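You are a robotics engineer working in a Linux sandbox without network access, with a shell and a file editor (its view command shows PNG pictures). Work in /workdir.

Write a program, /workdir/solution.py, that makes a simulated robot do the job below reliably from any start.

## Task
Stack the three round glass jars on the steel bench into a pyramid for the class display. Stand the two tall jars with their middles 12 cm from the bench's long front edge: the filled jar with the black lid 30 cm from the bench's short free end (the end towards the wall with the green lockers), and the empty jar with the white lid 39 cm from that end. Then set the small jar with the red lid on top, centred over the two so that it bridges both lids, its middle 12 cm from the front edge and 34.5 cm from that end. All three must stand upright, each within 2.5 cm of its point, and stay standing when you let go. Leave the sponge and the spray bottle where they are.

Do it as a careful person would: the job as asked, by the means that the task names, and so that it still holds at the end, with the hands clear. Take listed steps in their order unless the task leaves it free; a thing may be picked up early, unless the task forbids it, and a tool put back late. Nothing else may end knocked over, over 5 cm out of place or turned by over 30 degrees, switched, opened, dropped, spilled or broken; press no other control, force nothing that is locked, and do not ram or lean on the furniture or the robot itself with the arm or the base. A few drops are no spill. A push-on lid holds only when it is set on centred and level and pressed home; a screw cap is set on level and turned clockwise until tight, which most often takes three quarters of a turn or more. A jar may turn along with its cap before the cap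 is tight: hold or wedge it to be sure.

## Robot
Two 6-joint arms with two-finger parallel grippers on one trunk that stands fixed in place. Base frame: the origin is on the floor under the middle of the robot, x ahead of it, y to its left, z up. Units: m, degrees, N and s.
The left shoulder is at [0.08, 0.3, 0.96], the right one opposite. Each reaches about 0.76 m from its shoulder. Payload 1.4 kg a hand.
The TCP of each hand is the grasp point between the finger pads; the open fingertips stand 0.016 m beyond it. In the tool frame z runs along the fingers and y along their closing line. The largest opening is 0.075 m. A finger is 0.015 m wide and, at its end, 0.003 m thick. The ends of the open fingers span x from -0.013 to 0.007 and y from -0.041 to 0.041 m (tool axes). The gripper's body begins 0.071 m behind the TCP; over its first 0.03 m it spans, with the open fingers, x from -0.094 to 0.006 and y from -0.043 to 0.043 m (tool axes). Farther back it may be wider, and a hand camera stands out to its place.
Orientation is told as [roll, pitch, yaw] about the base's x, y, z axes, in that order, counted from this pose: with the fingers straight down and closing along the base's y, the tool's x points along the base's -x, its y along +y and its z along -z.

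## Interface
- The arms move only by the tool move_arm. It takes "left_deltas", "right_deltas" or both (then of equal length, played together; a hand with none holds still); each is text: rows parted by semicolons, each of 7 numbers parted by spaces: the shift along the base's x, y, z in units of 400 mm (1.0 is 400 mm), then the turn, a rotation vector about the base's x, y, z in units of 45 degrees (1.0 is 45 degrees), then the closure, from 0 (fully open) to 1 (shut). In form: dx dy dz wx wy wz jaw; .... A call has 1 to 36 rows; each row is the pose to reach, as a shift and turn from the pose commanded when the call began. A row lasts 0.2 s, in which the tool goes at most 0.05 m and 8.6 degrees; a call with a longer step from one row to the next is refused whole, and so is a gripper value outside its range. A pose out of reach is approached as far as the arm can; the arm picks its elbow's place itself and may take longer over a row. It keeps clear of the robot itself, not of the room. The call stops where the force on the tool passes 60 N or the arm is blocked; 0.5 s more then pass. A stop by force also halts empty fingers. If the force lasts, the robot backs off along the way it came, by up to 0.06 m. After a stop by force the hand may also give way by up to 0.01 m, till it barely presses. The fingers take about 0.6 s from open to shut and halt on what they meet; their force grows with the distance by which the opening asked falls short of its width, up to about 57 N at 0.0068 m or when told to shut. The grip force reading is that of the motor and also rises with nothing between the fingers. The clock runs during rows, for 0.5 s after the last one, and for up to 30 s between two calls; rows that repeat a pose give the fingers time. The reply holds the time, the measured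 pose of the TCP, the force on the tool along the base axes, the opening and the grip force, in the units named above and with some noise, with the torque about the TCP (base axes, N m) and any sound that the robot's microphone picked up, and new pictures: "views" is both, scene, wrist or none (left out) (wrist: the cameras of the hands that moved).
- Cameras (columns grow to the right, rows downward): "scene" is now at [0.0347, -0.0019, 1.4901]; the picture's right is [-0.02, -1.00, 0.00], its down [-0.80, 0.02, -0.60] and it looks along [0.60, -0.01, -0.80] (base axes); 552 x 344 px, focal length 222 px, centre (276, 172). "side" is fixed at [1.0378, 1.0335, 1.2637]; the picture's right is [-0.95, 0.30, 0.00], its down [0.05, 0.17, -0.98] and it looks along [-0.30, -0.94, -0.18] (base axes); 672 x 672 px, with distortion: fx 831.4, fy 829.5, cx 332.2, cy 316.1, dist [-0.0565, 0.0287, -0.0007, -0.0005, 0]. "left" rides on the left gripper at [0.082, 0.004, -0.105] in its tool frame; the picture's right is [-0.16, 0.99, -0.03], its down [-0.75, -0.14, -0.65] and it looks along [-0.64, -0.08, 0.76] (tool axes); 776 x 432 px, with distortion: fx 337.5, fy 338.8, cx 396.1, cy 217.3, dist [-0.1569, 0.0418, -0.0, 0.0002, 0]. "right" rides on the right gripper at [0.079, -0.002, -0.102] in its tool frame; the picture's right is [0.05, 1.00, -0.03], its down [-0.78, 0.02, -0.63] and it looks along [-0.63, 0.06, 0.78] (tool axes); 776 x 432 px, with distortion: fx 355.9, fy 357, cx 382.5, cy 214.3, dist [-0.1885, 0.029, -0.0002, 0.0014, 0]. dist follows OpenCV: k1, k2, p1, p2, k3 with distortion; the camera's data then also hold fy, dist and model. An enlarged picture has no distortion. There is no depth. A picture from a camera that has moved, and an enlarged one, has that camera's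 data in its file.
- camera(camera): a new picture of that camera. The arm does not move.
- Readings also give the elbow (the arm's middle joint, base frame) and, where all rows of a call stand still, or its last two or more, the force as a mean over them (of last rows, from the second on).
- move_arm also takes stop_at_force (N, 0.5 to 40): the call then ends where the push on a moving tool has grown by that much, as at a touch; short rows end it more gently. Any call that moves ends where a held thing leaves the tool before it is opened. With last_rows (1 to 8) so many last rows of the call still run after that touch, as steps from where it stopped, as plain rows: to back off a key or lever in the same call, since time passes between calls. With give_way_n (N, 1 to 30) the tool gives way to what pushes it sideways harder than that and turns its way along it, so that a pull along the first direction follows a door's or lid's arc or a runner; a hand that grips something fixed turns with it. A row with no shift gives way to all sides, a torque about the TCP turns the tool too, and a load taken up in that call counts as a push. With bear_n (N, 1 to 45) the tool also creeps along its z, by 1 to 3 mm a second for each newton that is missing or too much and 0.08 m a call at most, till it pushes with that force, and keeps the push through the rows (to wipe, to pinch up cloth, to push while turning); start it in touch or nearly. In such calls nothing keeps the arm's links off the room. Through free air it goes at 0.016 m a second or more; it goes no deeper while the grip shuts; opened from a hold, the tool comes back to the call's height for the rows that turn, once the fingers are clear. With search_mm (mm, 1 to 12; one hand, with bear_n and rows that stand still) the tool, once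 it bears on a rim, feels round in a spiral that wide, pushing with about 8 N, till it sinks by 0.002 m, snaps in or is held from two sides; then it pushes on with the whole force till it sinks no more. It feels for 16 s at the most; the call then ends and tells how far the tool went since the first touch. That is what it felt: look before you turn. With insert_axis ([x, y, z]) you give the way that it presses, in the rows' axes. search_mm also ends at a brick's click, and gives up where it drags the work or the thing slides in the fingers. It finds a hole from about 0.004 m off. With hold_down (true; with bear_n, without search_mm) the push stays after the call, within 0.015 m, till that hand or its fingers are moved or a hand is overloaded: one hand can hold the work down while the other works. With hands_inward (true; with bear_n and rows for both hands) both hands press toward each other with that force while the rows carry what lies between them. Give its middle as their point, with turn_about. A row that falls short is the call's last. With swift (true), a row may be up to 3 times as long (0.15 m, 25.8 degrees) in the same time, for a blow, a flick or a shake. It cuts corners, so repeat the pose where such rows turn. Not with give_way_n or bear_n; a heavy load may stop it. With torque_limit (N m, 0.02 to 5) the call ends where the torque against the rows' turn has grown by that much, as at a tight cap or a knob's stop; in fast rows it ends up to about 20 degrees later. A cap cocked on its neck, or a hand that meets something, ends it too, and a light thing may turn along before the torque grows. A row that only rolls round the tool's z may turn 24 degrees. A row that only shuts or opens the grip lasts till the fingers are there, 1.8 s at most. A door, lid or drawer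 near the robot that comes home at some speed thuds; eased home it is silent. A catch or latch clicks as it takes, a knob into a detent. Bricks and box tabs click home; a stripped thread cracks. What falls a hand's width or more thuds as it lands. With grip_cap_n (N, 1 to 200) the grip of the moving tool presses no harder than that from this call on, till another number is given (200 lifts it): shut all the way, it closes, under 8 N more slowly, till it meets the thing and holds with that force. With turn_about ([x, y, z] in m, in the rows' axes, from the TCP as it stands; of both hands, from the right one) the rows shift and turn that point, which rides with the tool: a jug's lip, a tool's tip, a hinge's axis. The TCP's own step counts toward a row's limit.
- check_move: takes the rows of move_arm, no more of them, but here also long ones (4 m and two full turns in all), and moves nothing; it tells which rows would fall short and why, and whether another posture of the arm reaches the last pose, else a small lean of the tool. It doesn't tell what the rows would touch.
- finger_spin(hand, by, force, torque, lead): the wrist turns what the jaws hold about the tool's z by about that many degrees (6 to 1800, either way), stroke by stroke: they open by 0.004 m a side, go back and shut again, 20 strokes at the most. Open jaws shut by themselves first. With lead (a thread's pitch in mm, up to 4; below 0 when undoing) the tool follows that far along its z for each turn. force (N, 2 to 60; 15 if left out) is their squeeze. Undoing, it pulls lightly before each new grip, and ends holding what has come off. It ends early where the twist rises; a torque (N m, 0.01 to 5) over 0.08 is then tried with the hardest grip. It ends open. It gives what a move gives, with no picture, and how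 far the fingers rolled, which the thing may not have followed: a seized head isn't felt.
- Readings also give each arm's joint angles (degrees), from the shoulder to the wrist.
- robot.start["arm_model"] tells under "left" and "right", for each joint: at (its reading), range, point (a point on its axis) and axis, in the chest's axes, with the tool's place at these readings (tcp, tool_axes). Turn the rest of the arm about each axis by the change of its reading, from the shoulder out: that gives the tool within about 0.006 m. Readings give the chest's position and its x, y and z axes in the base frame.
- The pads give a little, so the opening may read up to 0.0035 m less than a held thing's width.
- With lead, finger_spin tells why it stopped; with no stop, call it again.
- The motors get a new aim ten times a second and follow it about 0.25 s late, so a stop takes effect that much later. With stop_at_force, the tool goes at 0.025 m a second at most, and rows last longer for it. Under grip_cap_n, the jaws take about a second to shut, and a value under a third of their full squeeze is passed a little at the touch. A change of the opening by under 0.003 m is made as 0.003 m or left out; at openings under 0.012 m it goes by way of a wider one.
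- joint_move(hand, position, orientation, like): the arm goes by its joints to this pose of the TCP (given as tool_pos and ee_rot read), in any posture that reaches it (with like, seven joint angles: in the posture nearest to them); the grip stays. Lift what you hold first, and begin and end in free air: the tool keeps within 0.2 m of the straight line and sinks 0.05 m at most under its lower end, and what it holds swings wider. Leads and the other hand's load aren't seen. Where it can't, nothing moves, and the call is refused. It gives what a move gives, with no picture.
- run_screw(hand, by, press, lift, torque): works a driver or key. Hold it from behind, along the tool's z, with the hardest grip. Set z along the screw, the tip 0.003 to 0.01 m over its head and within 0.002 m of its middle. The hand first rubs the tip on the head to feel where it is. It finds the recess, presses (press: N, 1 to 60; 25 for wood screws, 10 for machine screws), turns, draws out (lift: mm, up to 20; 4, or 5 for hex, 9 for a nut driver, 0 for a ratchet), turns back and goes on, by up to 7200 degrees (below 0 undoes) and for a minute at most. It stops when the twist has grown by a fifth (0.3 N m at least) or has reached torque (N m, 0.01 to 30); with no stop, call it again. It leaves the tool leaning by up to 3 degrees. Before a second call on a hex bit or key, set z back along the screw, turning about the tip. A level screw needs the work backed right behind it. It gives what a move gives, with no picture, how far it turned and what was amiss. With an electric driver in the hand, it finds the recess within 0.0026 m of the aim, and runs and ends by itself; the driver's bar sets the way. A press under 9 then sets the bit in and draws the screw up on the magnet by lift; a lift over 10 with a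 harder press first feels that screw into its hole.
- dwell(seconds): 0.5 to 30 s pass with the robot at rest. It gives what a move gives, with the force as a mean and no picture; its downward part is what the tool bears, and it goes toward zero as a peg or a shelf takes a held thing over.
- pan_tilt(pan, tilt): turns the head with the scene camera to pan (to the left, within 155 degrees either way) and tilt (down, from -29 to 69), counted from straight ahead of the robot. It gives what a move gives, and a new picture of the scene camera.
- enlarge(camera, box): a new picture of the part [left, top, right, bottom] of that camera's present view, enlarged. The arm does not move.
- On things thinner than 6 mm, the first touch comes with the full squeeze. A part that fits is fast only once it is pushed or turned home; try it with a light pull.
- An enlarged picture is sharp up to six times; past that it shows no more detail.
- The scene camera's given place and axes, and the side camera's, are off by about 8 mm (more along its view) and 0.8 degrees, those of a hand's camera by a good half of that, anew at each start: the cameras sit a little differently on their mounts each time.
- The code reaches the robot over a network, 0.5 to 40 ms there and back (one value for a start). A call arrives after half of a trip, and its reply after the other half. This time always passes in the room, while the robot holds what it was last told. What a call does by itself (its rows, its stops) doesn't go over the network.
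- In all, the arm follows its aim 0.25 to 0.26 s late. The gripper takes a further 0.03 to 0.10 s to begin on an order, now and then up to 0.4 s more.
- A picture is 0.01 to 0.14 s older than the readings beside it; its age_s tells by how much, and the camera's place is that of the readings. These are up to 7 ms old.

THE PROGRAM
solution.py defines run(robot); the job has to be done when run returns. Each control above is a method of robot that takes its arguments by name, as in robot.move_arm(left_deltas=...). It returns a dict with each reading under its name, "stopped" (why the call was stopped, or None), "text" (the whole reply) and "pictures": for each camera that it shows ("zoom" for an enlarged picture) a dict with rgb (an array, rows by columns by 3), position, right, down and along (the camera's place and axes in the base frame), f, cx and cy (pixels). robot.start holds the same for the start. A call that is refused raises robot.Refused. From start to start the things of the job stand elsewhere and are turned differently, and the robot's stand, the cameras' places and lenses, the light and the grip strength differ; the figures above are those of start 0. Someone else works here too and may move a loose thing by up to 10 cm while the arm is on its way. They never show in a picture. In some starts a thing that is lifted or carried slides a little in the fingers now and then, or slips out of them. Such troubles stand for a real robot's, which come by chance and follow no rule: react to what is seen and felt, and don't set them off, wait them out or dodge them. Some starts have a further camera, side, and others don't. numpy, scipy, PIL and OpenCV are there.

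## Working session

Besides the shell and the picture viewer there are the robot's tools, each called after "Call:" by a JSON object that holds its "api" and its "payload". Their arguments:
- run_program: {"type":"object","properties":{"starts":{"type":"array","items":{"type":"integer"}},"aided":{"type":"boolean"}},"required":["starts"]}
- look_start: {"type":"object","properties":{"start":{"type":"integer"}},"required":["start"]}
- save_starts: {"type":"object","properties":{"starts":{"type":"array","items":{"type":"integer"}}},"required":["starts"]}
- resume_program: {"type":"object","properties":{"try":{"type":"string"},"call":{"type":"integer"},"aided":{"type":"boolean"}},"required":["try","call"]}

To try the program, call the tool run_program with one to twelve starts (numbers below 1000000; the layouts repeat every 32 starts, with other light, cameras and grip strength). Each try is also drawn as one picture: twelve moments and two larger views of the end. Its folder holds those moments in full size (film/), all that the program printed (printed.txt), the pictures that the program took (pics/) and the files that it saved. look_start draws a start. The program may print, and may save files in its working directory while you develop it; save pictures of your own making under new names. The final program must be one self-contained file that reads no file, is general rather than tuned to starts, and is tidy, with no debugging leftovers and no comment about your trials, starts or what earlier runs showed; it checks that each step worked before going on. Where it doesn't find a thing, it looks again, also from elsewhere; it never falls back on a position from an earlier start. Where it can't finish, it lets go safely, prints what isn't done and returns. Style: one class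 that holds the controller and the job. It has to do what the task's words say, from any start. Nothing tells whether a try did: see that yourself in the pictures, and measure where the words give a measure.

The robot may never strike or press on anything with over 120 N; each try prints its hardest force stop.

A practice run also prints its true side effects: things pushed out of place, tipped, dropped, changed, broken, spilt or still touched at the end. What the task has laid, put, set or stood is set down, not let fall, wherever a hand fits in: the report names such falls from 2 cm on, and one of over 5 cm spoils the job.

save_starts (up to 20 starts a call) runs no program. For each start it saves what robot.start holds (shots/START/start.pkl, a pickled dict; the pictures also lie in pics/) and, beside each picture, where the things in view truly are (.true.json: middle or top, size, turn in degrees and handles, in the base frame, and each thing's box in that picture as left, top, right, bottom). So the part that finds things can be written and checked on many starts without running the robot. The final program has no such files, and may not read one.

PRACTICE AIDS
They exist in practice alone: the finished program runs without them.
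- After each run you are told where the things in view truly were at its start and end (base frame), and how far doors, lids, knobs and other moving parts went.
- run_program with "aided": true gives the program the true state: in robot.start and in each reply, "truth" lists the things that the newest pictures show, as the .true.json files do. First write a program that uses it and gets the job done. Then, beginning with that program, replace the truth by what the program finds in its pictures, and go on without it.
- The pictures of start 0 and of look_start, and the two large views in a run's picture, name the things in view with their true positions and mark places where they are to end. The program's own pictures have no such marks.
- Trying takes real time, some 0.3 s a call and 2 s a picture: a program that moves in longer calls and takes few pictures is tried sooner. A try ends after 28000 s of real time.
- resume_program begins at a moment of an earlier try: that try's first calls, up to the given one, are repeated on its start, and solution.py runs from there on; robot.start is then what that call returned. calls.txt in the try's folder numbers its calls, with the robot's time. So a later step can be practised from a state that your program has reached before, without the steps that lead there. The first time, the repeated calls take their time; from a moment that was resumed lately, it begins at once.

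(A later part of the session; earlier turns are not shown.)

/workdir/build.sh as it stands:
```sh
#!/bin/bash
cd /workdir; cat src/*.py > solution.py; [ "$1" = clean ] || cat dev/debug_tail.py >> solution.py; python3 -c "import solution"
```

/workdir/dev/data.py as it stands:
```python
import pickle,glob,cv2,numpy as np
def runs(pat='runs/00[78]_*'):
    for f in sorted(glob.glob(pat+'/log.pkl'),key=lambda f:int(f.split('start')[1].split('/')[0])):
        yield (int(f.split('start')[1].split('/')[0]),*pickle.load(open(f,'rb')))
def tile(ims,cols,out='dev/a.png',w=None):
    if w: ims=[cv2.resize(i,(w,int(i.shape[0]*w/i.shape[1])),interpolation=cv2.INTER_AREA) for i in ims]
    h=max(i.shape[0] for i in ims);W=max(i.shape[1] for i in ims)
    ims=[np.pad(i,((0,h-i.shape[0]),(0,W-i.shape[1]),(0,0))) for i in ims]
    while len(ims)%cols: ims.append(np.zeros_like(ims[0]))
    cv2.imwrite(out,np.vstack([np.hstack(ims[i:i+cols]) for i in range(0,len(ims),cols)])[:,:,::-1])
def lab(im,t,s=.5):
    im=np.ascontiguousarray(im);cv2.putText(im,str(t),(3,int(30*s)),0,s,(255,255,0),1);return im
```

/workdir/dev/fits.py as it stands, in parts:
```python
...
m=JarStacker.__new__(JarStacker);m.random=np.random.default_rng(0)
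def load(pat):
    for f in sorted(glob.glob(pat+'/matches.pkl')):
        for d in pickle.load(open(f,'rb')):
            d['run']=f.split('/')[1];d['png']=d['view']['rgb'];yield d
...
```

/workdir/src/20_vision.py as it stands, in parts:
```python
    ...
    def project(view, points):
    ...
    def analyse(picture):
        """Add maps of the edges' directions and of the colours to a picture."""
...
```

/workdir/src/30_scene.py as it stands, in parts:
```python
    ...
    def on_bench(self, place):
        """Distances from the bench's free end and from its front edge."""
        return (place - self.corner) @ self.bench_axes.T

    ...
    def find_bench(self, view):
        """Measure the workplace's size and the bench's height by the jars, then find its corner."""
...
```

Call:
{"api": "run_program", "payload": {"starts": [114,115,138,128,141,139,142,143,132,170]}}

```text
start 114: the program ran to its end; ended at 215 s after 176 calls; force stops 0; side effects: none; picture: runs/025_start114/film.png
truly, at the start (base frame, m): specimen jar middle [0.67, -0.087, 0.944], turned -89.0 degrees; fluid worktop top [0.727, 0.065, 0.889], turned -89.0 degrees; screw-top jar middle [0.641, 0.082, 0.943], turned -8.0 degrees; specimen jar middle [0.51, 0.126, 0.924], turned 105.0 degrees; sponge middle [0.588, -0.234, 0.905]; lid middle [0.641, 0.082, 0.993], turned -8.0 degrees; fluid cupboard left door middle [0.42, 0.281, 0.484], turned to 0.0 degrees (shut 0.0, open 100.0); fluid cupboard right door middle [0.407, -0.167, 0.484], turned to 6.2 degrees (shut 0.0, open 100.0); glycerol bottle middle [0.63, -0.25, 0.607], turned -106.0 degrees; fluid pump outlet valve middle [0.574, 0.576, 1.109], turned to -0.0 degrees (shut 0.0, open 90.0)
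truly, at the end (base frame, m): specimen jar middle [0.509, -0.087, 0.944], turned -89.0 degrees; fluid worktop top [0.727, 0.065, 0.889], turned -89.0 degrees; screw-top jar middle [0.509, 0.007, 0.943], turned -3.0 degrees; specimen jar middle [0.507, -0.043, 1.035], turned 92.0 degrees; fluid pump outlet valve middle [0.574, 0.576, 1.109], turned to -0.0 degrees (shut 0.0, open 90.0); fluid pump switch middle [0.498, 0.729, 0.963], turned to -24.0 degrees (shut -24.0, open 24.0); sponge middle [0.588, -0.234, 0.905]
truly, parts that move: fluid cupboard left door turns from 0 (shut) to 100 (open) degrees: 0 at the start, 0 to 0 on the way, 0 at the end; fluid cupboard right door turns from 0 (shut) to 100 (open) degrees: 6.2 at the start, 6.2 to 6.2 on the way, 6.2 at the end; fluid pump outlet valve turns from 0 (shut) to 90 (open) degrees: -0 at the start, -0 to -0 on the way, -0 at the end; fluid pump switch turns from -24 (shut) to 24 (open) degrees: -24 at the start, -24 to -24 on the way, -24 at the end; second disinfectant bottle trigger turns from 0 (shut) to 20 (open) degrees: -0 at the start, -0 to -0 on the way, -0 at the end
The pyramid stands.

start 115: the program ran to its end; ended at 238 s after 193 calls; force stops 0; side effects: none; picture: runs/025_start115/film.png
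truly, at the start (base frame, m): specimen jar middle [0.675, -0.087, 0.94], turned -179.0 degrees; fluid worktop top [0.723, 0.104, 0.885], turned -84.0 degrees; screw-top jar middle [0.679, 0.177, 0.939], turned 95.0 degrees; specimen jar middle [0.532, 0.187, 0.92], turned -39.0 degrees; sponge middle [0.506, -0.203, 0.902]; lid middle [0.679, 0.177, 0.989], turned 95.0 degrees; fluid cupboard left door middle [0.4, 0.295, 0.481], turned to 0.0 degrees (shut 0.0, open 100.0); fluid pump outlet valve middle [0.529, 0.602, 1.105], turned to -0.0 degrees (shut 0.0, open 90.0); table tag middle [0.385, 0.693, 0.696], turned -83.0 degrees
truly, at the end (base frame, m): specimen jar middle [0.517, -0.062, 0.94], turned -179.0 degrees; fluid worktop top [0.723, 0.104, 0.885], turned -84.0 degrees; screw-top jar middle [0.509, 0.029, 0.939], turned 84.0 degrees; specimen jar middle [0.515, -0.019, 1.031], turned -55.0 degrees; fluid pump outlet valve middle [0.529, 0.602, 1.105], turned to -0.0 degrees (shut 0.0, open 90.0); sponge middle [0.506, -0.203, 0.902]
truly, parts that move: fluid cupboard left door turns from 0 (shut) to 100 (open) degrees: 0 at the start, 0 to 0 on the way, 0 at the end; fluid pump outlet valve turns from 0 (shut) to 90 (open) degrees: -0 at the start, -0 to -0 on the way, -0 at the end; fluid pump switch turns from -24 (shut) to 24 (open) degrees: -24 at the start, -24 to -24 on the way, -24 at the end; second disinfectant bottle trigger turns from 0 (shut) to 20 (open) degrees: -0 at the start, -0 to -0 on the way, -0 at the end
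The pyramid stands.

start 138: the program ran to its end; ended at 213 s after 164 calls; force stops 0; side effects: none; picture: runs/025_start138/film.png
truly, at the start (base frame, m): specimen jar middle [0.722, 0.095, 0.959], turned 9.0 degrees; fluid worktop top [0.769, 0.167, 0.903], turned -85.0 degrees; screw-top jar middle [0.7, 0.208, 0.958], turned -1.0 degrees; specimen jar middle [0.541, 0.284, 0.939], turned 101.0 degrees; sponge middle [0.535, -0.147, 0.92]; fluid cupboard left door middle [0.444, 0.367, 0.492], turned to 0.0 degrees (shut 0.0, open 100.0); lid middle [0.7, 0.208, 1.009], turned -1.0 degrees
truly, at the end (base frame, m): specimen jar middle [0.563, -0.005, 0.959], turned -3.0 degrees; fluid worktop top [0.769, 0.167, 0.903], turned -85.0 degrees; screw-top jar middle [0.557, 0.086, 0.958], turned -24.0 degrees; specimen jar middle [0.559, 0.039, 1.052], turned 82.0 degrees; fluid pump outlet valve middle [0.581, 0.676, 1.127], turned to -0.0 degrees (shut 0.0, open 90.0)
truly, parts that move: fluid cupboard left door turns from 0 (shut) to 100 (open) degrees: 0 at the start, 0 to 0 on the way, 0 at the end; fluid pump outlet valve turns from 0 (shut) to 90 (open) degrees: -0 at the start, -0 to -0 on the way, -0 at the end; second disinfectant bottle trigger turns from 0 (shut) to 20 (open) degrees: -0 at the start, -0 to -0 on the way, -0 at the end
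The pyramid stands.

start 128: the program ran to its end; ended at 181 s after 141 calls; force stops 0; side effects: none; picture: runs/025_start128/film.png
truly, at the start (base frame, m): specimen jar middle [0.689, -0.098, 0.921], turned -91.0 degrees; fluid worktop top [0.751, 0.048, 0.867], turned -91.0 degrees; screw-top jar middle [0.719, 0.106, 0.92], turned 85.0 degrees; specimen jar middle [0.552, 0.202, 0.901], turned 90.0 degrees; sponge middle [0.516, -0.232, 0.883]; lid middle [0.719, 0.106, 0.969], turned 85.0 degrees; fluid pump outlet valve middle [0.625, 0.557, 1.083], turned to -0.0 degrees (shut 0.0, open 90.0); fluid cupboard left door middle [0.46, 0.275, 0.469], turned to 0.0 degrees (shut 0.0, open 100.0); fluid cupboard right door middle [0.451, -0.165, 0.469], turned to 0.0 degrees (shut 0.0, open 100.0); fluid pump switch middle [0.557, 0.711, 0.94], turned to -24.0 degrees (shut -24.0, open 24.0)
truly, at the end (base frame, m): specimen jar middle [0.535, -0.084, 0.921], turned -85.0 degrees; fluid worktop top [0.751, 0.048, 0.867], turned -91.0 degrees; screw-top jar middle [0.539, 0.01, 0.92], turned 63.0 degrees; specimen jar middle [0.532, -0.034, 1.01], turned 77.0 degrees; sponge middle [0.516, -0.232, 0.883]; fluid pump outlet valve middle [0.625, 0.557, 1.083], turned to -0.0 degrees (shut 0.0, open 90.0)
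truly, parts that move: fluid pump outlet valve turns from 0 (shut) to 90 (open) degrees: -0 at the start, -0 to -0 on the way, -0 at the end; fluid cupboard left door turns from 0 (shut) to 100 (open) degrees: 0 at the start, 0 to 0 on the way, 0 at the end; fluid cupboard right door turns from 0 (shut) to 100 (open) degrees: 0 at the start, 0 to 0 on the way, 0 at the end; fluid pump switch turns from -24 (shut) to 24 (open) degrees: -24 at the start, -24 to -24 on the way, -24 at the end; second disinfectant bottle trigger turns from 0 (shut) to 20 (open) degrees: -0 at the start, -0 to -0 on the way, -0 at the end
The pyramid stands.

start 141: the program ran to its end; ended at 235 s after 195 calls; force stops 0; side effects: none; picture: runs/025_start141/film.png
truly, at the start (base frame, m): specimen jar middle [0.702, -0.159, 0.93], turned 87.0 degrees; fluid worktop top [0.736, -0.021, 0.875], turned -87.0 degrees; screw-top jar middle [0.707, 0.004, 0.929], turned -86.0 degrees; specimen jar middle [0.546, 0.074, 0.91], turned -46.0 degrees; sponge middle [0.603, -0.325, 0.891]; fluid pump outlet valve middle [0.57, 0.486, 1.095], turned to -0.0 degrees (shut 0.0, open 90.0); fluid cupboard right door middle [0.448, -0.26, 0.47], turned to 0.0 degrees (shut 0.0, open 100.0); fluid cupboard left door middle [0.424, 0.187, 0.47], turned to 0.0 degrees (shut 0.0, open 100.0)
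truly, at the end (base frame, m): specimen jar middle [0.524, -0.181, 0.93], turned 87.0 degrees; fluid worktop top [0.736, -0.021, 0.875], turned -87.0 degrees; screw-top jar middle [0.515, -0.087, 0.929], turned -105.0 degrees; specimen jar middle [0.524, -0.133, 1.021], turned -53.0 degrees; fluid pump outlet valve middle [0.57, 0.486, 1.095], turned to -0.0 degrees (shut 0.0, open 90.0); fluid pump switch middle [0.489, 0.637, 0.949], turned to -24.0 degrees (shut -24.0, open 24.0); sponge middle [0.603, -0.325, 0.891]; lid middle [0.515, -0.087, 0.979], turned -105.0 degrees
truly, parts that move: fluid pump outlet valve turns from 0 (shut) to 90 (open) degrees: -0 at the start, -0 to -0 on the way, -0 at the end; fluid cupboard right door turns from 0 (shut) to 100 (open) degrees: 0 at the start, 0 to 0 on the way, 0 at the end; fluid cupboard left door turns from 0 (shut) to 100 (open) degrees: 0 at the start, 0 to 0 on the way, 0 at the end; fluid pump switch turns from -24 (shut) to 24 (open) degrees: -24 at the start, -24 to -24 on the way, -24 at the end; second disinfectant bottle trigger turns from 0 (shut) to 20 (open) degrees: -0 at the start, -0 to -0 on the way, -0 at the end; fluid pump pressure dial turns from 0 (shut) to 240 (open) degrees: 0 at the start, 0 to 0 on the way, 0 at the end
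The pyramid stands.

start 139: the program ran to its end; ended at 321 s after 260 calls; force stops 0; side effects: none; picture: runs/025_start139/film.png
truly, at the start (base frame, m): specimen jar middle [0.591, -0.149, 0.957], turned -140.0 degrees; fluid worktop top [0.747, -0.096, 0.901], turned -140.0 degrees; screw-top jar middle [0.715, -0.013, 0.956], turned 48.0 degrees; specimen jar middle [0.687, 0.103, 0.937], turned 131.0 degrees; sponge middle [0.361, -0.156, 0.918]; disinfectant bottle middle [0.567, -0.361, 1.039], turned -120.0 degrees; second disinfectant bottle trigger middle [0.585, -0.329, 1.131], turned to -0.0 degrees (shut 0.0, open 20.0)
truly, at the end (base frame, m): specimen jar middle [0.48, -0.024, 0.957], turned -133.0 degrees; fluid worktop top [0.747, -0.096, 0.901], turned -140.0 degrees; screw-top jar middle [0.547, 0.039, 0.956], turned 44.0 degrees; specimen jar middle [0.515, 0.011, 1.05], turned 148.0 degrees; sponge middle [0.361, -0.156, 0.918]; disinfectant bottle middle [0.567, -0.361, 1.039], turned -120.0 degrees; second disinfectant bottle trigger middle [0.585, -0.329, 1.131], turned to -0.0 degrees (shut 0.0, open 20.0)
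truly, parts that move: second disinfectant bottle trigger turns from 0 (shut) to 20 (open) degrees: -0 at the start, -0 to -0 on the way, -0 at the end
The pyramid stands.

start 142: the program ran to its end; ended at 199 s after 154 calls; force stops 0; side effects: none; picture: runs/025_start142/film.png
truly, at the start (base frame, m): specimen jar middle [0.695, -0.093, 0.928], turned -88.0 degrees; screw-top jar middle [0.656, 0.062, 0.927], turned 9.0 degrees; specimen jar middle [0.54, 0.108, 0.908], turned -67.0 degrees; sponge middle [0.618, -0.212, 0.889]; glycerol bottle middle [0.624, -0.31, 0.591], turned -93.0 degrees; disinfectant bottle middle [0.762, -0.207, 1.008], turned -61.0 degrees; wetting fluid bottle middle [0.559, 0.207, 0.591], turned -102.0 degrees; phenoxy mix bottle middle [0.612, -0.121, 0.591], turned -51.0 degrees; second disinfectant bottle trigger middle [0.744, -0.175, 1.098], turned to -0.0 degrees (shut 0.0, open 20.0); fluid cupboard right door middle [0.429, -0.179, 0.468], turned to 7.3 degrees (shut 0.0, open 100.0); lid middle [0.656, 0.062, 0.977], turned 9.0 degrees; fluid pump outlet valve middle [0.589, 0.568, 1.093], turned to -0.0 degrees (shut 0.0, open 90.0); table tag middle [0.439, 0.668, 0.683], turned -87.0 degrees; fluid cupboard left door middle [0.439, 0.271, 0.468], turned to 0.0 degrees (shut 0.0, open 100.0)
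truly, at the end (base frame, m): specimen jar middle [0.539, -0.094, 0.928], turned -82.0 degrees; fluid worktop top [0.749, 0.059, 0.873], turned -88.0 degrees; screw-top jar middle [0.537, -0.002, 0.927], turned 8.0 degrees; specimen jar middle [0.536, -0.054, 1.019], turned -72.0 degrees; fluid pump outlet valve middle [0.589, 0.568, 1.093], turned to -0.0 degrees (shut 0.0, open 90.0); fluid pump switch middle [0.51, 0.72, 0.947], turned to -24.0 degrees (shut -24.0, open 24.0)
truly, parts that move: second disinfectant bottle trigger turns from 0 (shut) to 20 (open) degrees: -0 at the start, -0 to -0 on the way, -0 at the end; fluid cupboard right door turns from 0 (shut) to 100 (open) degrees: 7.3 at the start, 7.3 to 7.3 on the way, 7.3 at the end; fluid pump outlet valve turns from 0 (shut) to 90 (open) degrees: -0 at the start, -0 to -0 on the way, -0 at the end; fluid cupboard left door turns from 0 (shut) to 100 (open) degrees: 0 at the start, 0 to 0 on the way, 0 at the end; fluid pump switch turns from -24 (shut) to 24 (open) degrees: -24 at the start, -24 to -24 on the way, -24 at the end
The pyramid stands.

start 143: the program ran to its end; ended at 185 s after 151 calls; force stops 0; side effects: none; picture: runs/025_start143/film.png
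truly, at the start (base frame, m): specimen jar middle [0.684, -0.003, 0.925], turned -165.0 degrees; fluid worktop top [0.761, 0.139, 0.871], turned -86.0 degrees; screw-top jar middle [0.692, 0.144, 0.924], turned -86.0 degrees; specimen jar middle [0.593, 0.172, 0.905], turned 95.0 degrees; sponge middle [0.557, -0.18, 0.887]; lid middle [0.692, 0.144, 0.973], turned -86.0 degrees; wetting fluid bottle middle [0.577, 0.315, 0.594], turned -88.0 degrees; phenoxy mix bottle middle [0.604, 0.148, 0.594], turned -131.0 degrees; wetting fluid bottle middle [0.603, 0.468, 0.594], turned -125.0 degrees; fluid cupboard left door middle [0.377, 0.344, 0.473], turned to 19.7 degrees (shut 0.0, open 100.0); fluid pump outlet valve middle [0.591, 0.635, 1.087], turned to -0.0 degrees (shut 0.0, open 90.0); disinfectant bottle middle [0.825, -0.203, 1.003], turned -94.0 degrees; phenoxy mix bottle middle [0.641, -0.082, 0.594], turned -105.0 degrees
truly, at the end (base frame, m): specimen jar middle [0.553, -0.018, 0.925], turned -158.0 degrees; fluid worktop top [0.761, 0.139, 0.871], turned -86.0 degrees; screw-top jar middle [0.546, 0.07, 0.924], turned -80.0 degrees; specimen jar middle [0.546, 0.022, 1.014], turned 89.0 degrees; fluid pump outlet valve middle [0.591, 0.635, 1.087], turned to -0.0 degrees (shut 0.0, open 90.0)
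truly, parts that move: fluid cupboard left door turns from 0 (shut) to 100 (open) degrees: 19.7 at the start, 19.7 to 19.7 on the way, 19.7 at the end; fluid pump outlet valve turns from 0 (shut) to 90 (open) degrees: -0 at the start, -0 to -0 on the way, -0 at the end; second disinfectant bottle trigger turns from 0 (shut) to 20 (open) degrees: -0 at the start, -0 to -0 on the way, -0 at the end
The pyramid stands.

start 132: the program ran to its end; ended at 175 s after 136 calls; force stops 0; side effects: none; picture: runs/025_start132/film.png
truly, at the start (base frame, m): specimen jar middle [0.654, -0.054, 0.933], turned 176.0 degrees; fluid worktop top [0.747, 0.042, 0.878], turned -94.0 degrees; screw-top jar middle [0.696, 0.108, 0.932], turned -84.0 degrees; specimen jar middle [0.573, 0.164, 0.913], turned 122.0 degrees; sponge middle [0.543, -0.25, 0.894]; lid middle [0.696, 0.108, 0.982], turned -84.0 degrees; fluid cupboard left door middle [0.463, 0.288, 0.473], turned to 0.0 degrees (shut 0.0, open 100.0); fluid pump outlet valve middle [0.646, 0.566, 1.098], turned to -0.0 degrees (shut 0.0, open 90.0)
truly, at the end (base frame, m): specimen jar middle [0.515, -0.092, 0.933], turned 176.0 degrees; fluid worktop top [0.747, 0.042, 0.878], turned -94.0 degrees; screw-top jar middle [0.526, 0.003, 0.932], turned -115.0 degrees; specimen jar middle [0.521, -0.042, 1.024], turned 121.0 degrees; sponge middle [0.543, -0.25, 0.894]; fluid pump outlet valve middle [0.646, 0.566, 1.098], turned to -0.0 degrees (shut 0.0, open 90.0)
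truly, parts that move: fluid cupboard left door turns from 0 (shut) to 100 (open) degrees: 0 at the start, 0 to 0 on the way, 0 at the end; fluid pump outlet valve turns from 0 (shut) to 90 (open) degrees: -0 at the start, -0 to -0 on the way, -0 at the end; second disinfectant bottle trigger turns from 0 (shut) to 20 (open) degrees: -0 at the start, -0 to -0 on the way, -0 at the end
The pyramid stands.

start 170: the program ran to its end; ended at 197 s after 156 calls; force stops 0; side effects: none; picture: runs/025_start170/film.png
truly, at the start (base frame, m): specimen jar middle [0.722, 0.095, 0.959], turned 9.0 degrees; fluid worktop top [0.769, 0.167, 0.903], turned -85.0 degrees; screw-top jar middle [0.7, 0.208, 0.958], turned -1.0 degrees; specimen jar middle [0.541, 0.284, 0.939], turned 101.0 degrees; sponge middle [0.535, -0.147, 0.92]; fluid cupboard left door middle [0.444, 0.367, 0.492], turned to 0.0 degrees (shut 0.0, open 100.0); lid middle [0.7, 0.208, 1.009], turned -1.0 degrees
truly, at the end (base frame, m): specimen jar middle [0.554, -0.004, 0.959], turned -10.0 degrees; fluid worktop top [0.769, 0.167, 0.903], turned -85.0 degrees; screw-top jar middle [0.543, 0.09, 0.958], turned -25.0 degrees; specimen jar middle [0.551, 0.043, 1.052], turned 88.0 degrees; fluid pump outlet valve middle [0.581, 0.676, 1.127], turned to -0.0 degrees (shut 0.0, open 90.0)
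truly, parts that move: fluid cupboard left door turns from 0 (shut) to 100 (open) degrees: 0 at the start, 0 to 0 on the way, 0 at the end; fluid pump outlet valve turns from 0 (shut) to 90 (open) degrees: -0 at the start, -0 to -0 on the way, -0 at the end; second disinfectant bottle trigger turns from 0 (shut) to 20 (open) degrees: -0 at the start, -0 to -0 on the way, -0 at the end
The pyramid stands.
```

```bash
cd /workdir && cat src/*.py > dev/good_v3.py && dev/sum.sh runs/025* && cat > dev/check.py <<'EOF'
import sys,json,glob,numpy as np
# lines: start bx by wx wy rx ry (mm, from the run report)
for l in sys.stdin:
    s,*v=map(int,l.split());P=np.reshape(v,(3,2))/1e3
    t=[t for f in glob.glob(f'/workdir/shots/{s%32}/pics/*.true.json') for d in [json.load(open(f))] for t in (d if isinstance(d,list) else d.get('things',d)) if t['name']=='fluid worktop'][0]
    a=np.radians(t['yaw']+180);A=np.array([[np.cos(a),np.sin(a)],[np.sin(a),-np.cos(a)]])
    B=(P-t['top'][:2])@A.T+np.array(t['size'])/2;E=(B-[[.3,.12],[.39,.12],[.345,.12]])*1e3
    print(s,'off mm b/w/r',np.linalg.norm(E,axis=1).round(),'mean',E.mean(0).round(),'spacing %.0f'%(1e3*np.linalg.norm(B[0]-B[1])),'red off pair',((B[2]-B[:2].mean(0))*1e3).round())
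EOF
python3 dev/check.py <<'EOF'
96 532 -92 535 -2 531 -45
97 497 -65 506 34 502 -20
98 495 -49 492 42 490 -5
99 494 -122 500 -31 498 -78
100 519 -84 533 6 525 -38
101 470 -103 458 -16 463 -62
102 505 -46 494 49 502 8
103 492 -30 491 61 496 16
104 511 -210 514 -122 513 -170
105 558 -25 553 65 560 23
107 480 -30 548 31 515 1
108 506 -5 502 88 502 39
109 524 -176 525 -79 524 -126
110 536 -98 537 -10 536 -55
111 552 -16 548 74 544 27
112 490 -140 490 -48 487 -92
113 491 -49 497 44 493 -4
114 509 -87 509 7 507 -43
115 517 -62 509 29 515 -19
138 563 -5 557 86 559 39
128 535 -84 539 10 532 -34
141 524 -181 515 -87 524 -133
139 480 -24 547 39 515 11
142 539 -94 537 -2 536 -54
143 553 -18 546 70 546 22
132 515 -92 526 3 521 -42
170 554 -4 543 90 551 43
EOF
```

```text
== 025_114 [b298,281 w468,257 r515,126] 8:b>300,120 R c0.6 d22 T0,0 [b301,118] 52:w>393,118 L c1.0 d30 T-6,-1 T0,1 [w393,119] 116:r>350,119 L c1.1 d30 123:LOST0.32 [r554,76] 131:r>350,119 L c1.5 d34 T-2,-2 [w396,121 r344,116^]
== 025_115 [b260,272 w522,306 r547,160] 8:b>300,120 R c0.5 d26 T4,4 T0,1 [b301,117] 60:w>393,117 L c0.8 d30 85:SLIP z143 [w449,184] 93:w>393,117 L c0.4 d38 T-0,3 [w391,118] 139:r>349,118 L c1.1 d38 T-4,-7 T-1,1 [w391,119 r341,118^]
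== 025_128 [b292,274 w496,300 r589,132] 8:b>300,120 R c0.4 d26 T2,2 [b302,121] 48:w>394,121 L c1.3 d18 T5,2 T2,1 [w395,121] 99:r>352,121 L c1.2 d34 T1,-3 [w396,122 r351,116^]
== 025_132 [b346,255 w511,284 r558,158] 8:b>300,120 R c0.3 d30 T-2,0 [b299,119 w510,284] 54:w>391,119 L c2.0 d22 T1,5 [w394,121] 94:r>349,120 L c1.1 d34 118:slid 4.4 0.54 tilt 0.7 T0,1 [b298,119 w394,122 r348,120^]
== 025_138 [b384,289 w498,279 r590,132] 8:b>300,120 L c1.0 d22 T-1,4 [b299,126] 55:w>391,124 L c1.1 d22 T-1,3 [w389,128] 96:r>347,127 L c1.3 d30 103:LOST0.01 [r671,150] 111:r>347,127 L c1.5 d30 T-7,5 T-2,1 [b298,125 w390,128 r342,127^]
== 025_139 [b302,283 w482,260 r536,154] 12:b>300,120 R c0.3 d38 19:LOST0.08 [b344,255 w482,259] 27:b>300,120 R c0.3 d38 T4,2 T-0,-2 [b299,119] 79:w>391,119 L c2.3 d10 106:LOST0.25 [w486,262] 113:w>442,226 R c6.2 d10 140:slid ASKEW 0.23 tilt 0.3 T3,-2 [w444,223] 159:w>391,119 L c2.9 d14 183:slid ASKEW 0.24 tilt 0.7 T4,-2(0.36) [w390,114] 202:r>348,116 L c7.9 d26 T-14,4 T2,-1 [b300,119 r346,114^]
== 025_141 [b312,299 w474,313 r552,154] 8:b>300,120 R c0.6 d26 T9,-0 T-1,1 [b300,117] 68:w>392,117 R c2.2 d14 T4,4(0.25) TNone(0.23) [w393,113] 136:r>350,115 R c1.2 d38 T8,-10 T-1,3 [b299,117 r347,117^]
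== 025_142 [b294,274 w448,242 r499,132] 8:b>300,120 R c0.4 d30 T-1,4 [b300,123] 49:w>392,123 L c0.5 d34 T-1,-0 [w389,124] 96:r>347,124 L c1.1 d30 103:LOST0.03 [r587,92] 111:r>347,124 L c1.5 d30 T-4,-1 [b299,123 w391,124 r339,121^]
== 025_143 [b308,252 w456,269 r491,172] 8:b>300,120 R c1.0 d18 T1,-1 [b301,118] 57:w>393,118 L c1.7 d26 T-2,-0 [w391,117] 103:r>349,117 L c1.0 d38 T-3,-3 [w391,116 r342,112^]
== 025_170 [b386,292 w500,282 r589,130] 8:b>300,120 L c1.5 d14 T1,-1 [b302,116] 58:w>394,116 L c1.2 d22 T2,-1 [w396,113] 103:r>352,115 L c1.3 d34 T-4,-6 T-0,2 [r348,115^]
96 off mm b/w/r [13. 11. 14.] mean [ -1. -13.] spacing 90 red off pair [ 2. -3.]
97 off mm b/w/r [14. 18. 11.] mean [11. -8.] spacing 99 red off pair [-4.  1.]
98 off mm b/w/r [7. 6. 9.] mean [ 5. -5.] spacing 91 red off pair [-1. -4.]
99 off mm b/w/r [11.  8.  9.] mean [-2. -9.] spacing 91 red off pair [-1.  1.]
100 off mm b/w/r [12.  9. 11.] mean [ 9. -5.] spacing 91 red off pair [ 1. -1.]
101 off mm b/w/r [12. 13. 13.] mean [  2. -13.] spacing 88 red off pair [-2. -1.]
102 off mm b/w/r [10. 18. 15.] mean [  7. -12.] spacing 96 red off pair [6. 3.]
103 off mm b/w/r [9. 6. 3.] mean [ 2. -6.] spacing 91 red off pair [0. 5.]
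104 off mm b/w/r [9. 8. 8.] mean [ 1. -8.] spacing 88 red off pair [-4.  1.]
105 off mm b/w/r [9. 5. 2.] mean [-1. -5.] spacing 90 red off pair [3. 5.]
107 off mm b/w/r [6. 9. 7.] mean [-2. -7.] spacing 91 red off pair [1. 0.]
108 off mm b/w/r [11.  9. 11.] mean [ 4. -9.] spacing 93 red off pair [-2. -2.]
109 off mm b/w/r [12. 14. 13.] mean [10. -7.] spacing 97 red off pair [ 2. -0.]
110 off mm b/w/r [8. 5. 7.] mean [-1. -6.] spacing 88 red off pair [-1. -1.]
111 off mm b/w/r [15. 13. 20.] mean [  1. -16.] spacing 90 red off pair [-2. -6.]
112 off mm b/w/r [11. 14. 16.] mean [  8. -11.] spacing 92 red off pair [ 2. -3.]
113 off mm b/w/r [10. 12. 11.] mean [  2. -11.] spacing 93 red off pair [-2. -1.]
114 off mm b/w/r [11. 11. 12.] mean [  3. -10.] spacing 94 red off pair [-3. -2.]
115 off mm b/w/r [14. 13. 11.] mean [  6. -11.] spacing 91 red off pair [-3.  2.]
138 off mm b/w/r [6. 6. 6.] mean [ 4. -4.] spacing 91 red off pair [-1. -1.]
128 off mm b/w/r [12. 13. 18.] mean [  9. -10.] spacing 94 red off pair [ 3. -5.]
141 off mm b/w/r [10. 15.  9.] mean [  4. -11.] spacing 94 red off pair [1. 5.]
139 off mm b/w/r [10. 16. 15.] mean [  3. -13.] spacing 92 red off pair [ 3. -2.]
142 off mm b/w/r [7. 8. 7.] mean [ 3. -5.] spacing 92 red off pair [-6. -2.]
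143 off mm b/w/r [14. 15. 19.] mean [ -2. -16.] spacing 88 red off pair [-4. -4.]
132 off mm b/w/r [12. 10. 11.] mean [  4. -10.] spacing 96 red off pair [3. 0.]
170 off mm b/w/r [15. 19. 15.] mean [  8. -14.] spacing 95 red off pair [-0.  2.]
```

```bash
cd /workdir && cat > dev/t_edge.py <<'EOF'
import sys,re,json;sys.path.insert(0,'dev')
from fits import *
def truth(s):
    T={}
    for f in glob.glob(f'shots/{s%32}/pics/*.true.json'):
        d=json.load(open(f)); d=d if isinstance(d,list) else d.get('things',d)
        for t in d:
            n=t['name']
            if n=='specimen jar': n='black' if np.prod(t['size'])>0.00058 else 'red'
            T['white' if n=='screw-top jar' else n]=t
    return T
def scenes():
  for R in sorted(glob.glob('runs/016*')+glob.glob('runs/017*')+glob.glob('runs/019*')+glob.glob('runs/020*')+glob.glob('runs/025*')):
    s=int(R.split('start')[1]);L=open(R+'/calls.txt').readlines();c0=int([l for l in open(R+'/dbg.txt') if 'SURVEY' in l][0].split()[0])
    c=[int(l.split()[0]) for l in L if 'pan_tilt' in l][0];f=sorted(glob.glob(R+'/pics/*scene.png'))[0]
    v=json.load(open(f[:-3]+'json'));v['rgb']=cv2.imread(f)[...,::-1].copy()
    M={}
    for d in load(R):
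        if d['call']<=c0 and d['r'][0]>=.36: M.setdefault(d['name'],d)
    yield s,v,M,truth(s)
if __name__=='__main__':
  S=list(scenes());pickle.dump(S,open('dev/edge.pkl','wb'));rows=[];ims=[]
  for s,v,M,T in S:
    v=m.analyse(v);m.size=1;m.corner=None;m.tops={n:d['r'][1] for n,d in M.items()};m.find_bench(v)
    t=T['fluid worktop'];a=np.radians(t['yaw']+180);A=np.array([[np.cos(a),np.sin(a)],[np.sin(a),-np.cos(a)]])
    E=np.mean([m.on_bench(m.tops[n])-((np.array(T[n]['centre'][:2])-t['top'][:2])@A.T+np.array(t['size'])/2) for n in('red',)],0)*1e3
    rows.append([s,*E,(m.bench_z-t['top'][2])*1e3,(m.size-t['size'][0]/.9)*100])
    if s in(103,111,138,143,105,170):
        p=m.corner+.1*m.bench_axes[0];u=m.project(v,p);k=7
        im=cv2.warpAffine(v['rgb'],np.array([[k,0,110-k*u[0]],[0,k,90-k*u[1]]]),(420,200),flags=cv2.INTER_CUBIC)
        for x in np.arange(0,.16,.02):
          for q,col in((m.corner+x*m.bench_axes[0],(255,0,0)),(m.corner+x*m.bench_axes[0]+E@m.bench_axes/1e3,(0,160,0))):
            q=(m.project(v,q)-u)*k+(110,90);cv2.circle(im,(int(q[0]),int(q[1])),2,col,-1)
        ims.append(lab(im,f'{s} {E.round()}'))
  rows=np.array(rows);np.set_printoptions(precision=1,suppress=True);print(rows.mean(0),rows.std(0));print(np.corrcoef(rows[:,1:].T).round(2));tile(ims,3)
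EOF
python3 dev/t_edge.py
```

```text
Traceback (most recent call last):
  File "/workdir/dev/t_edge.py", line 26, in <module>
    E=np.mean([m.on_bench(m.tops[n])-((np.array(T[n]['centre'][:2])-t['top'][:2])@A.T+np.array(t['size'])/2) for n in('red',)],0)*1e3
               ~~~~~~~~~~^^^^^^^^^^^
  File "<string>", line 462, in on_bench
TypeError: unsupported operand type(s) for -: 'float' and 'NoneType'
```

View /workdir/dev/a.png

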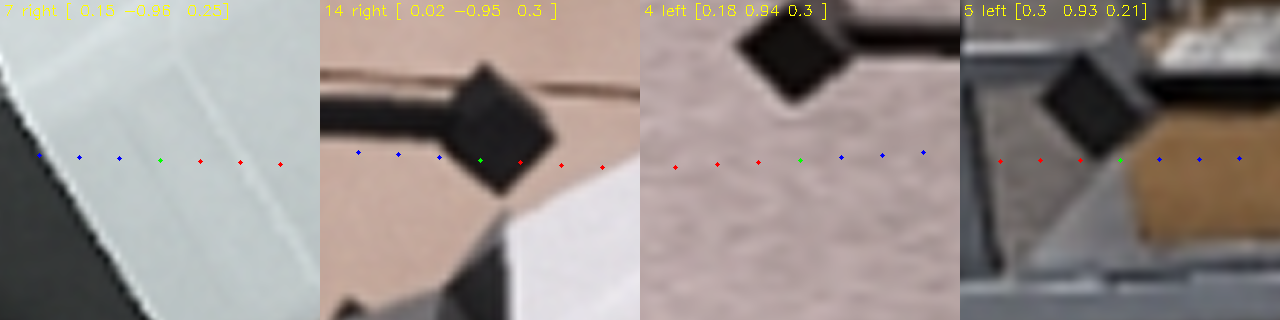

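```bash
cd /workdir && ls runs/025_start170/pics | head -8 | tr '\n' ' '; ls runs/016_start43/pics | head -8 | tr '\n' ' '; python3 - <<'EOF'
import sys;sys.path.insert(0,'dev')
from t_edge import *
for s,v,M,T in pickle.load(open('dev/edge.pkl','rb')):
    v=m.analyse(v);m.size=1;m.corner=None;m.tops={n:d['r'][1] for n,d in M.items()};m.find_bench(v)
    if m.corner is None: print(s,v['along'],m.tops)
EOF
```

```text
000_left.json 000_left.png 000_right.json 000_right.png 000_scene.json 000_scene.png 000_side.json 000_side.png 000_left.json 000_left.png 000_right.json 000_right.png 000_scene.json 000_scene.png 000_side.json 000_side.png 13 [ 0.5153 -0.08   -0.8533] {'red': array([0.546298  , 0.06265701, 0.9385185 ]), 'black': array([ 0.70033917, -0.16850364,  0.97828274]), 'white': array([ 0.70426372, -0.00804465,  0.9797739 ])}
16 [ 0.6937 -0.0356 -0.7194] {'red': array([0.51609685, 0.06702707, 0.95650911]), 'black': array([ 0.60585169, -0.24095267,  0.99664301]), 'white': array([0.63796728, 0.01910053, 0.99814803])}
18 [ 0.7594  0.0726 -0.6466] {'red': array([0.51045192, 0.1381558 , 0.96033805]), 'black': array([ 0.67239009, -0.07156888,  1.00055041]), 'white': array([0.6419731 , 0.09625628, 1.00205837])}
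37 [ 0.6313  0.0542 -0.7737] {'red': array([0.4988441 , 0.14321829, 0.96734583]), 'black': array([ 0.63632049, -0.08359522,  1.0077052 ]), 'white': array([0.62078771, 0.09531389, 1.00921868])}
96 [ 0.743  -0.0628 -0.6664] {'red': array([0.55275846, 0.1971812 , 0.9354389 ]), 'black': array([ 0.68786574, -0.10522378,  0.97514279]), 'white': array([0.71950029, 0.099393  , 0.97663169])}
104 [ 0.5889 -0.1241 -0.7986] {'red': array([0.52729369, 0.04488726, 0.95996243]), 'black': array([ 0.67289994, -0.20852932,  1.00016839]), 'white': array([ 0.66347114, -0.04553093,  1.00167612])}
109 [ 0.6355 -0.0783 -0.7681] {'red': array([0.55136781, 0.08721854, 0.95347836]), 'black': array([ 0.70432704, -0.14413753,  0.99354997]), 'white': array([0.71177726, 0.01693076, 0.99505265])}
114 [ 0.6237  0.0288 -0.7812] {'red': array([0.52241429, 0.13649036, 0.96679874]), 'black': array([ 0.68232015, -0.0769571 ,  1.00714681]), 'white': array([0.65402801, 0.09219786, 1.00865986])}
141 [ 0.6454 -0.0783 -0.7598] {'red': array([0.5535051 , 0.0680999 , 0.95953501]), 'black': array([ 0.70887498, -0.16558905,  0.99973176]), 'white': array([ 0.71539194, -0.00312697,  1.00123914])}
142 [ 0.5896 -0.0281 -0.8072] {'red': array([0.52835707, 0.10664859, 0.93007923]), 'black': array([ 0.68064875, -0.09104842,  0.96967258]), 'white': array([0.64102584, 0.06158948, 0.97115734])}
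```

```bash
cd /workdir && sed -i "s#f=sorted(glob.glob(R+'/pics/\*scene.png'))\[0\]#f=sorted(glob.glob(R+'/pics/*scene.png'))[1]#" dev/t_edge.py && python3 dev/t_edge.py
```

```text
[92.7 -3.   9.8  3.4  0.1] [42.8  3.2  1.4  7.   0.6]
[[1.  0.4 0.2 0.7]
 [0.4 1.  0.1 0.5]
 [0.2 0.1 1.  0.4]
 [0.7 0.5 0.4 1. ]]
```

View /workdir/dev/a.png

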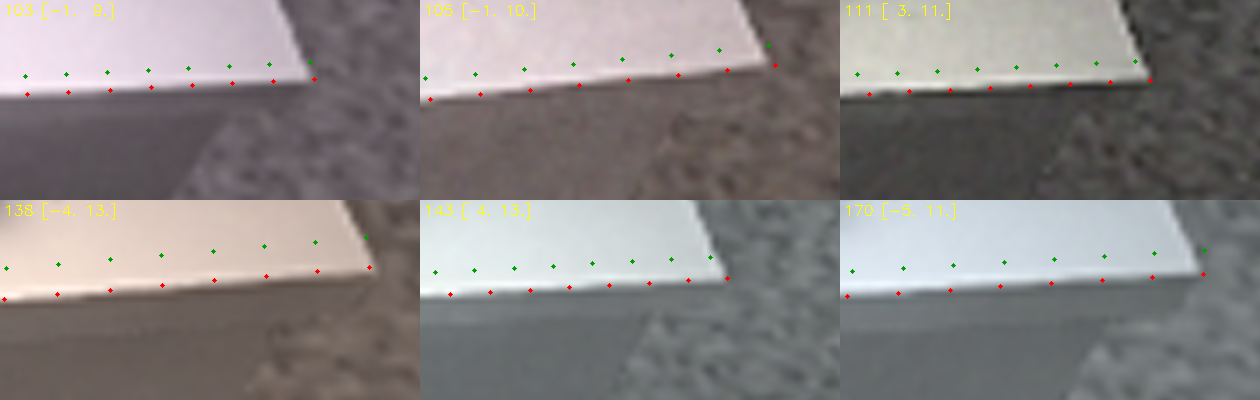

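```bash
cd /workdir && cat > dev/ends.txt <<'EOF'
96 532 -92 535 -2 531 -45
97 497 -65 506 34 502 -20
98 495 -49 492 42 490 -5
99 494 -122 500 -31 498 -78
100 519 -84 533 6 525 -38
101 470 -103 458 -16 463 -62
102 505 -46 494 49 502 8
103 492 -30 491 61 496 16
104 511 -210 514 -122 513 -170
105 558 -25 553 65 560 23
107 480 -30 548 31 515 1
108 506 -5 502 88 502 39
109 524 -176 525 -79 524 -126
110 536 -98 537 -10 536 -55
111 552 -16 548 74 544 27
112 490 -140 490 -48 487 -92
113 491 -49 497 44 493 -4
114 509 -87 509 7 507 -43
115 517 -62 509 29 515 -19
138 563 -5 557 86 559 39
128 535 -84 539 10 532 -34
141 524 -181 515 -87 524 -133
139 480 -24 547 39 515 11
142 539 -94 537 -2 536 -54
143 553 -18 546 70 546 22
132 515 -92 526 3 521 -42
170 554 -4 543 90 551 43
EOF
cat > dev/check.py <<'EOF'
import sys,json,glob,numpy as np
out=[]
for l in sys.stdin:
    s,*v=map(int,l.split());P=np.reshape(v,(3,2))/1e3
    t=[t for f in glob.glob(f'/workdir/shots/{s%32}/pics/*.true.json') for d in [json.load(open(f))] for t in (d if isinstance(d,list) else d.get('things',d)) if t['name']=='fluid worktop'][0]
    a=np.radians(t['yaw']+180);A=np.array([[np.cos(a),np.sin(a)],[np.sin(a),-np.cos(a)]]);k=t['size'][0]/.9
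    B=(P-t['top'][:2])@A.T+np.array(t['size'])/2+[0,.01*k];W=np.array([[.3,.12],[.39,.12],[.345,.12]])
    out.append(f"{s} k{k:.3f} words {1e3*np.linalg.norm(B-W,axis=1).max():.0f} marks {1e3*np.linalg.norm(B-(W+[0,.005])*k,axis=1).max():.0f} red {1e3*np.linalg.norm(B[2]-B[:2].mean(0)):.0f}")
print('\n'.join(' | '.join(out[i:i+3]) for i in range(0,len(out),3)))
EOF
python3 dev/check.py < dev/ends.txt
```

```text
96 k0.982 words 5 marks 10 red 3 | 97 k1.017 words 17 marks 11 red 5 | 98 k1.000 words 10 marks 6 red 4
99 k1.000 words 3 marks 6 red 2 | 100 k1.000 words 13 marks 10 red 1 | 101 k1.000 words 4 marks 8 red 3
102 k1.017 words 11 marks 13 red 7 | 103 k1.000 words 8 marks 4 red 5 | 104 k1.000 words 4 marks 4 red 4
105 k1.000 words 8 marks 5 red 5 | 107 k1.020 words 5 marks 11 red 1 | 108 k1.000 words 8 marks 7 red 3
109 k1.000 words 15 marks 13 red 2 | 110 k1.000 words 6 marks 3 red 1 | 111 k0.982 words 10 marks 15 red 6
112 k1.000 words 10 marks 12 red 4 | 113 k1.000 words 5 marks 7 red 2 | 114 k1.000 words 6 marks 7 red 4
115 k1.000 words 8 marks 10 red 3 | 138 k1.017 words 9 marks 3 red 2 | 128 k0.982 words 12 marks 18 red 6
141 k1.000 words 7 marks 11 red 5 | 139 k1.020 words 7 marks 14 red 4 | 142 k1.000 words 9 marks 7 red 6
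143 k0.982 words 10 marks 12 red 5 | 132 k1.000 words 6 marks 7 red 3 | 170 k1.017 words 12 marks 14 red 2
```

```bash
cd /workdir && ./build.sh clean && cp solution.py dev/good_v3.py && awk 'length>120{print FNR": "length}' solution.py; grep -n -i -E "open\(|pickle|dbg|debug|truth|import |^class |^def " solution.py; python3 - <<'EOF'
import ast,re
s=open('solution.py').read();t=ast.parse(s)
names=[n.name for n in ast.walk(t) if isinstance(n,ast.FunctionDef)]+[x.id for n in t.body if isinstance(n,ast.Assign) for x in ast.walk(n.targets[0]) if isinstance(x,ast.Name)]
print('unused:',[n for n in names if len(re.findall(r'\b'+n+r'\b',s))<2 and n!='__init__'])
for f in ast.walk(t):
    if isinstance(f,ast.FunctionDef):
        st={n.id for n in ast.walk(f) if isinstance(n,ast.Name) and isinstance(n.ctx,ast.Store)}|{a.arg for a in f.args.args}
        ld={n.id for n in ast.walk(f) if isinstance(n,ast.Name) and isinstance(n.ctx,ast.Load)}
        if st-ld-{'_'}: print(f.name,st-ld-{'_'})
EOF
grep -n "#" solution.py | cut -c1-140; wc -l solution.py
```

```text
7:from collections import namedtuple
9:import cv2
10:import numpy as np
11:from scipy.spatial.transform import Rotation
67:def unit(vector):
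71:def turn(axes, angles):
75:def heading(yaw):
79:def attitude(yaw, dip):
84:def between(first, last, shares):
90:def apart(one, other):
95:def ramp(value, low, high):
99:class JarStacker:
990:def run(robot):
unused: []
17:# Nominal radii, height (m) and weight (N); the colours weigh a picture's red, dark and yellow maps.
24:# Distances from the bench's free end and from its front edge.
26:# The tall jars stand this far apart: the glasses keep clear, and the small jar rests well on both lids.
37:# The wrist stays this near the shoulder, since a straight elbow leaves no room to take up a load.
41:# How far each joint trails its command: through friction (degrees), and under load (degrees per N m).
45:# One open finger as the hand camera sees it (tool frame), with a weight for each stretch.
49:# Balls (tool x, y, z and radius) that cover the fingers, the camera's stalk and the wrist.
54:# The TCP grips this far below a lid's top and, at the end of its reach, at most this far short of its middle.
57:# Stations on the way to a lid: how far the hand stands back from the grip, how far above it,
58:# and how many degrees the fingers dip at least, so that the camera has the jar in its picture.
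62:# Costs from which a plan nearly brushes something, and from which it hits something or is out of reach.
121:    # ---------------------------------------------------------------- the arms
209:            # A free joint rests within its friction, so a small excess is an error of the bookkeeping.
237:    # ---------------------------------------------------------------- pictures
330:            # Close by, the hand's shadow falls on the jar, so no colour counts against it.
452:    # ---------------------------------------------------------------- the bench and what stands on it
540:        # Jars and bench grow together; part of what looks like growth is the camera's own error.
586:            # Each pose of the head has its own error, so the fine measuring is done from the first alone.
615:    # ---------------------------------------------------------------- planning a carry
629:        # A higher grip keeps a flat hand's camera off the bench, and steep fingers off the jar's shoulder.
762:    # ---------------------------------------------------------------- one carry
837:        # Along the slant on which the arm gives under a load, pressing down does not drag sideways.
914:        # A jar that shows far off may have been moved; the survey tells that from an error of the arm.
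930:    # ---------------------------------------------------------------- the job
940:            # The white lid is the higher one, so the small jar will lean a little towards the black one.
991 solution.py
```

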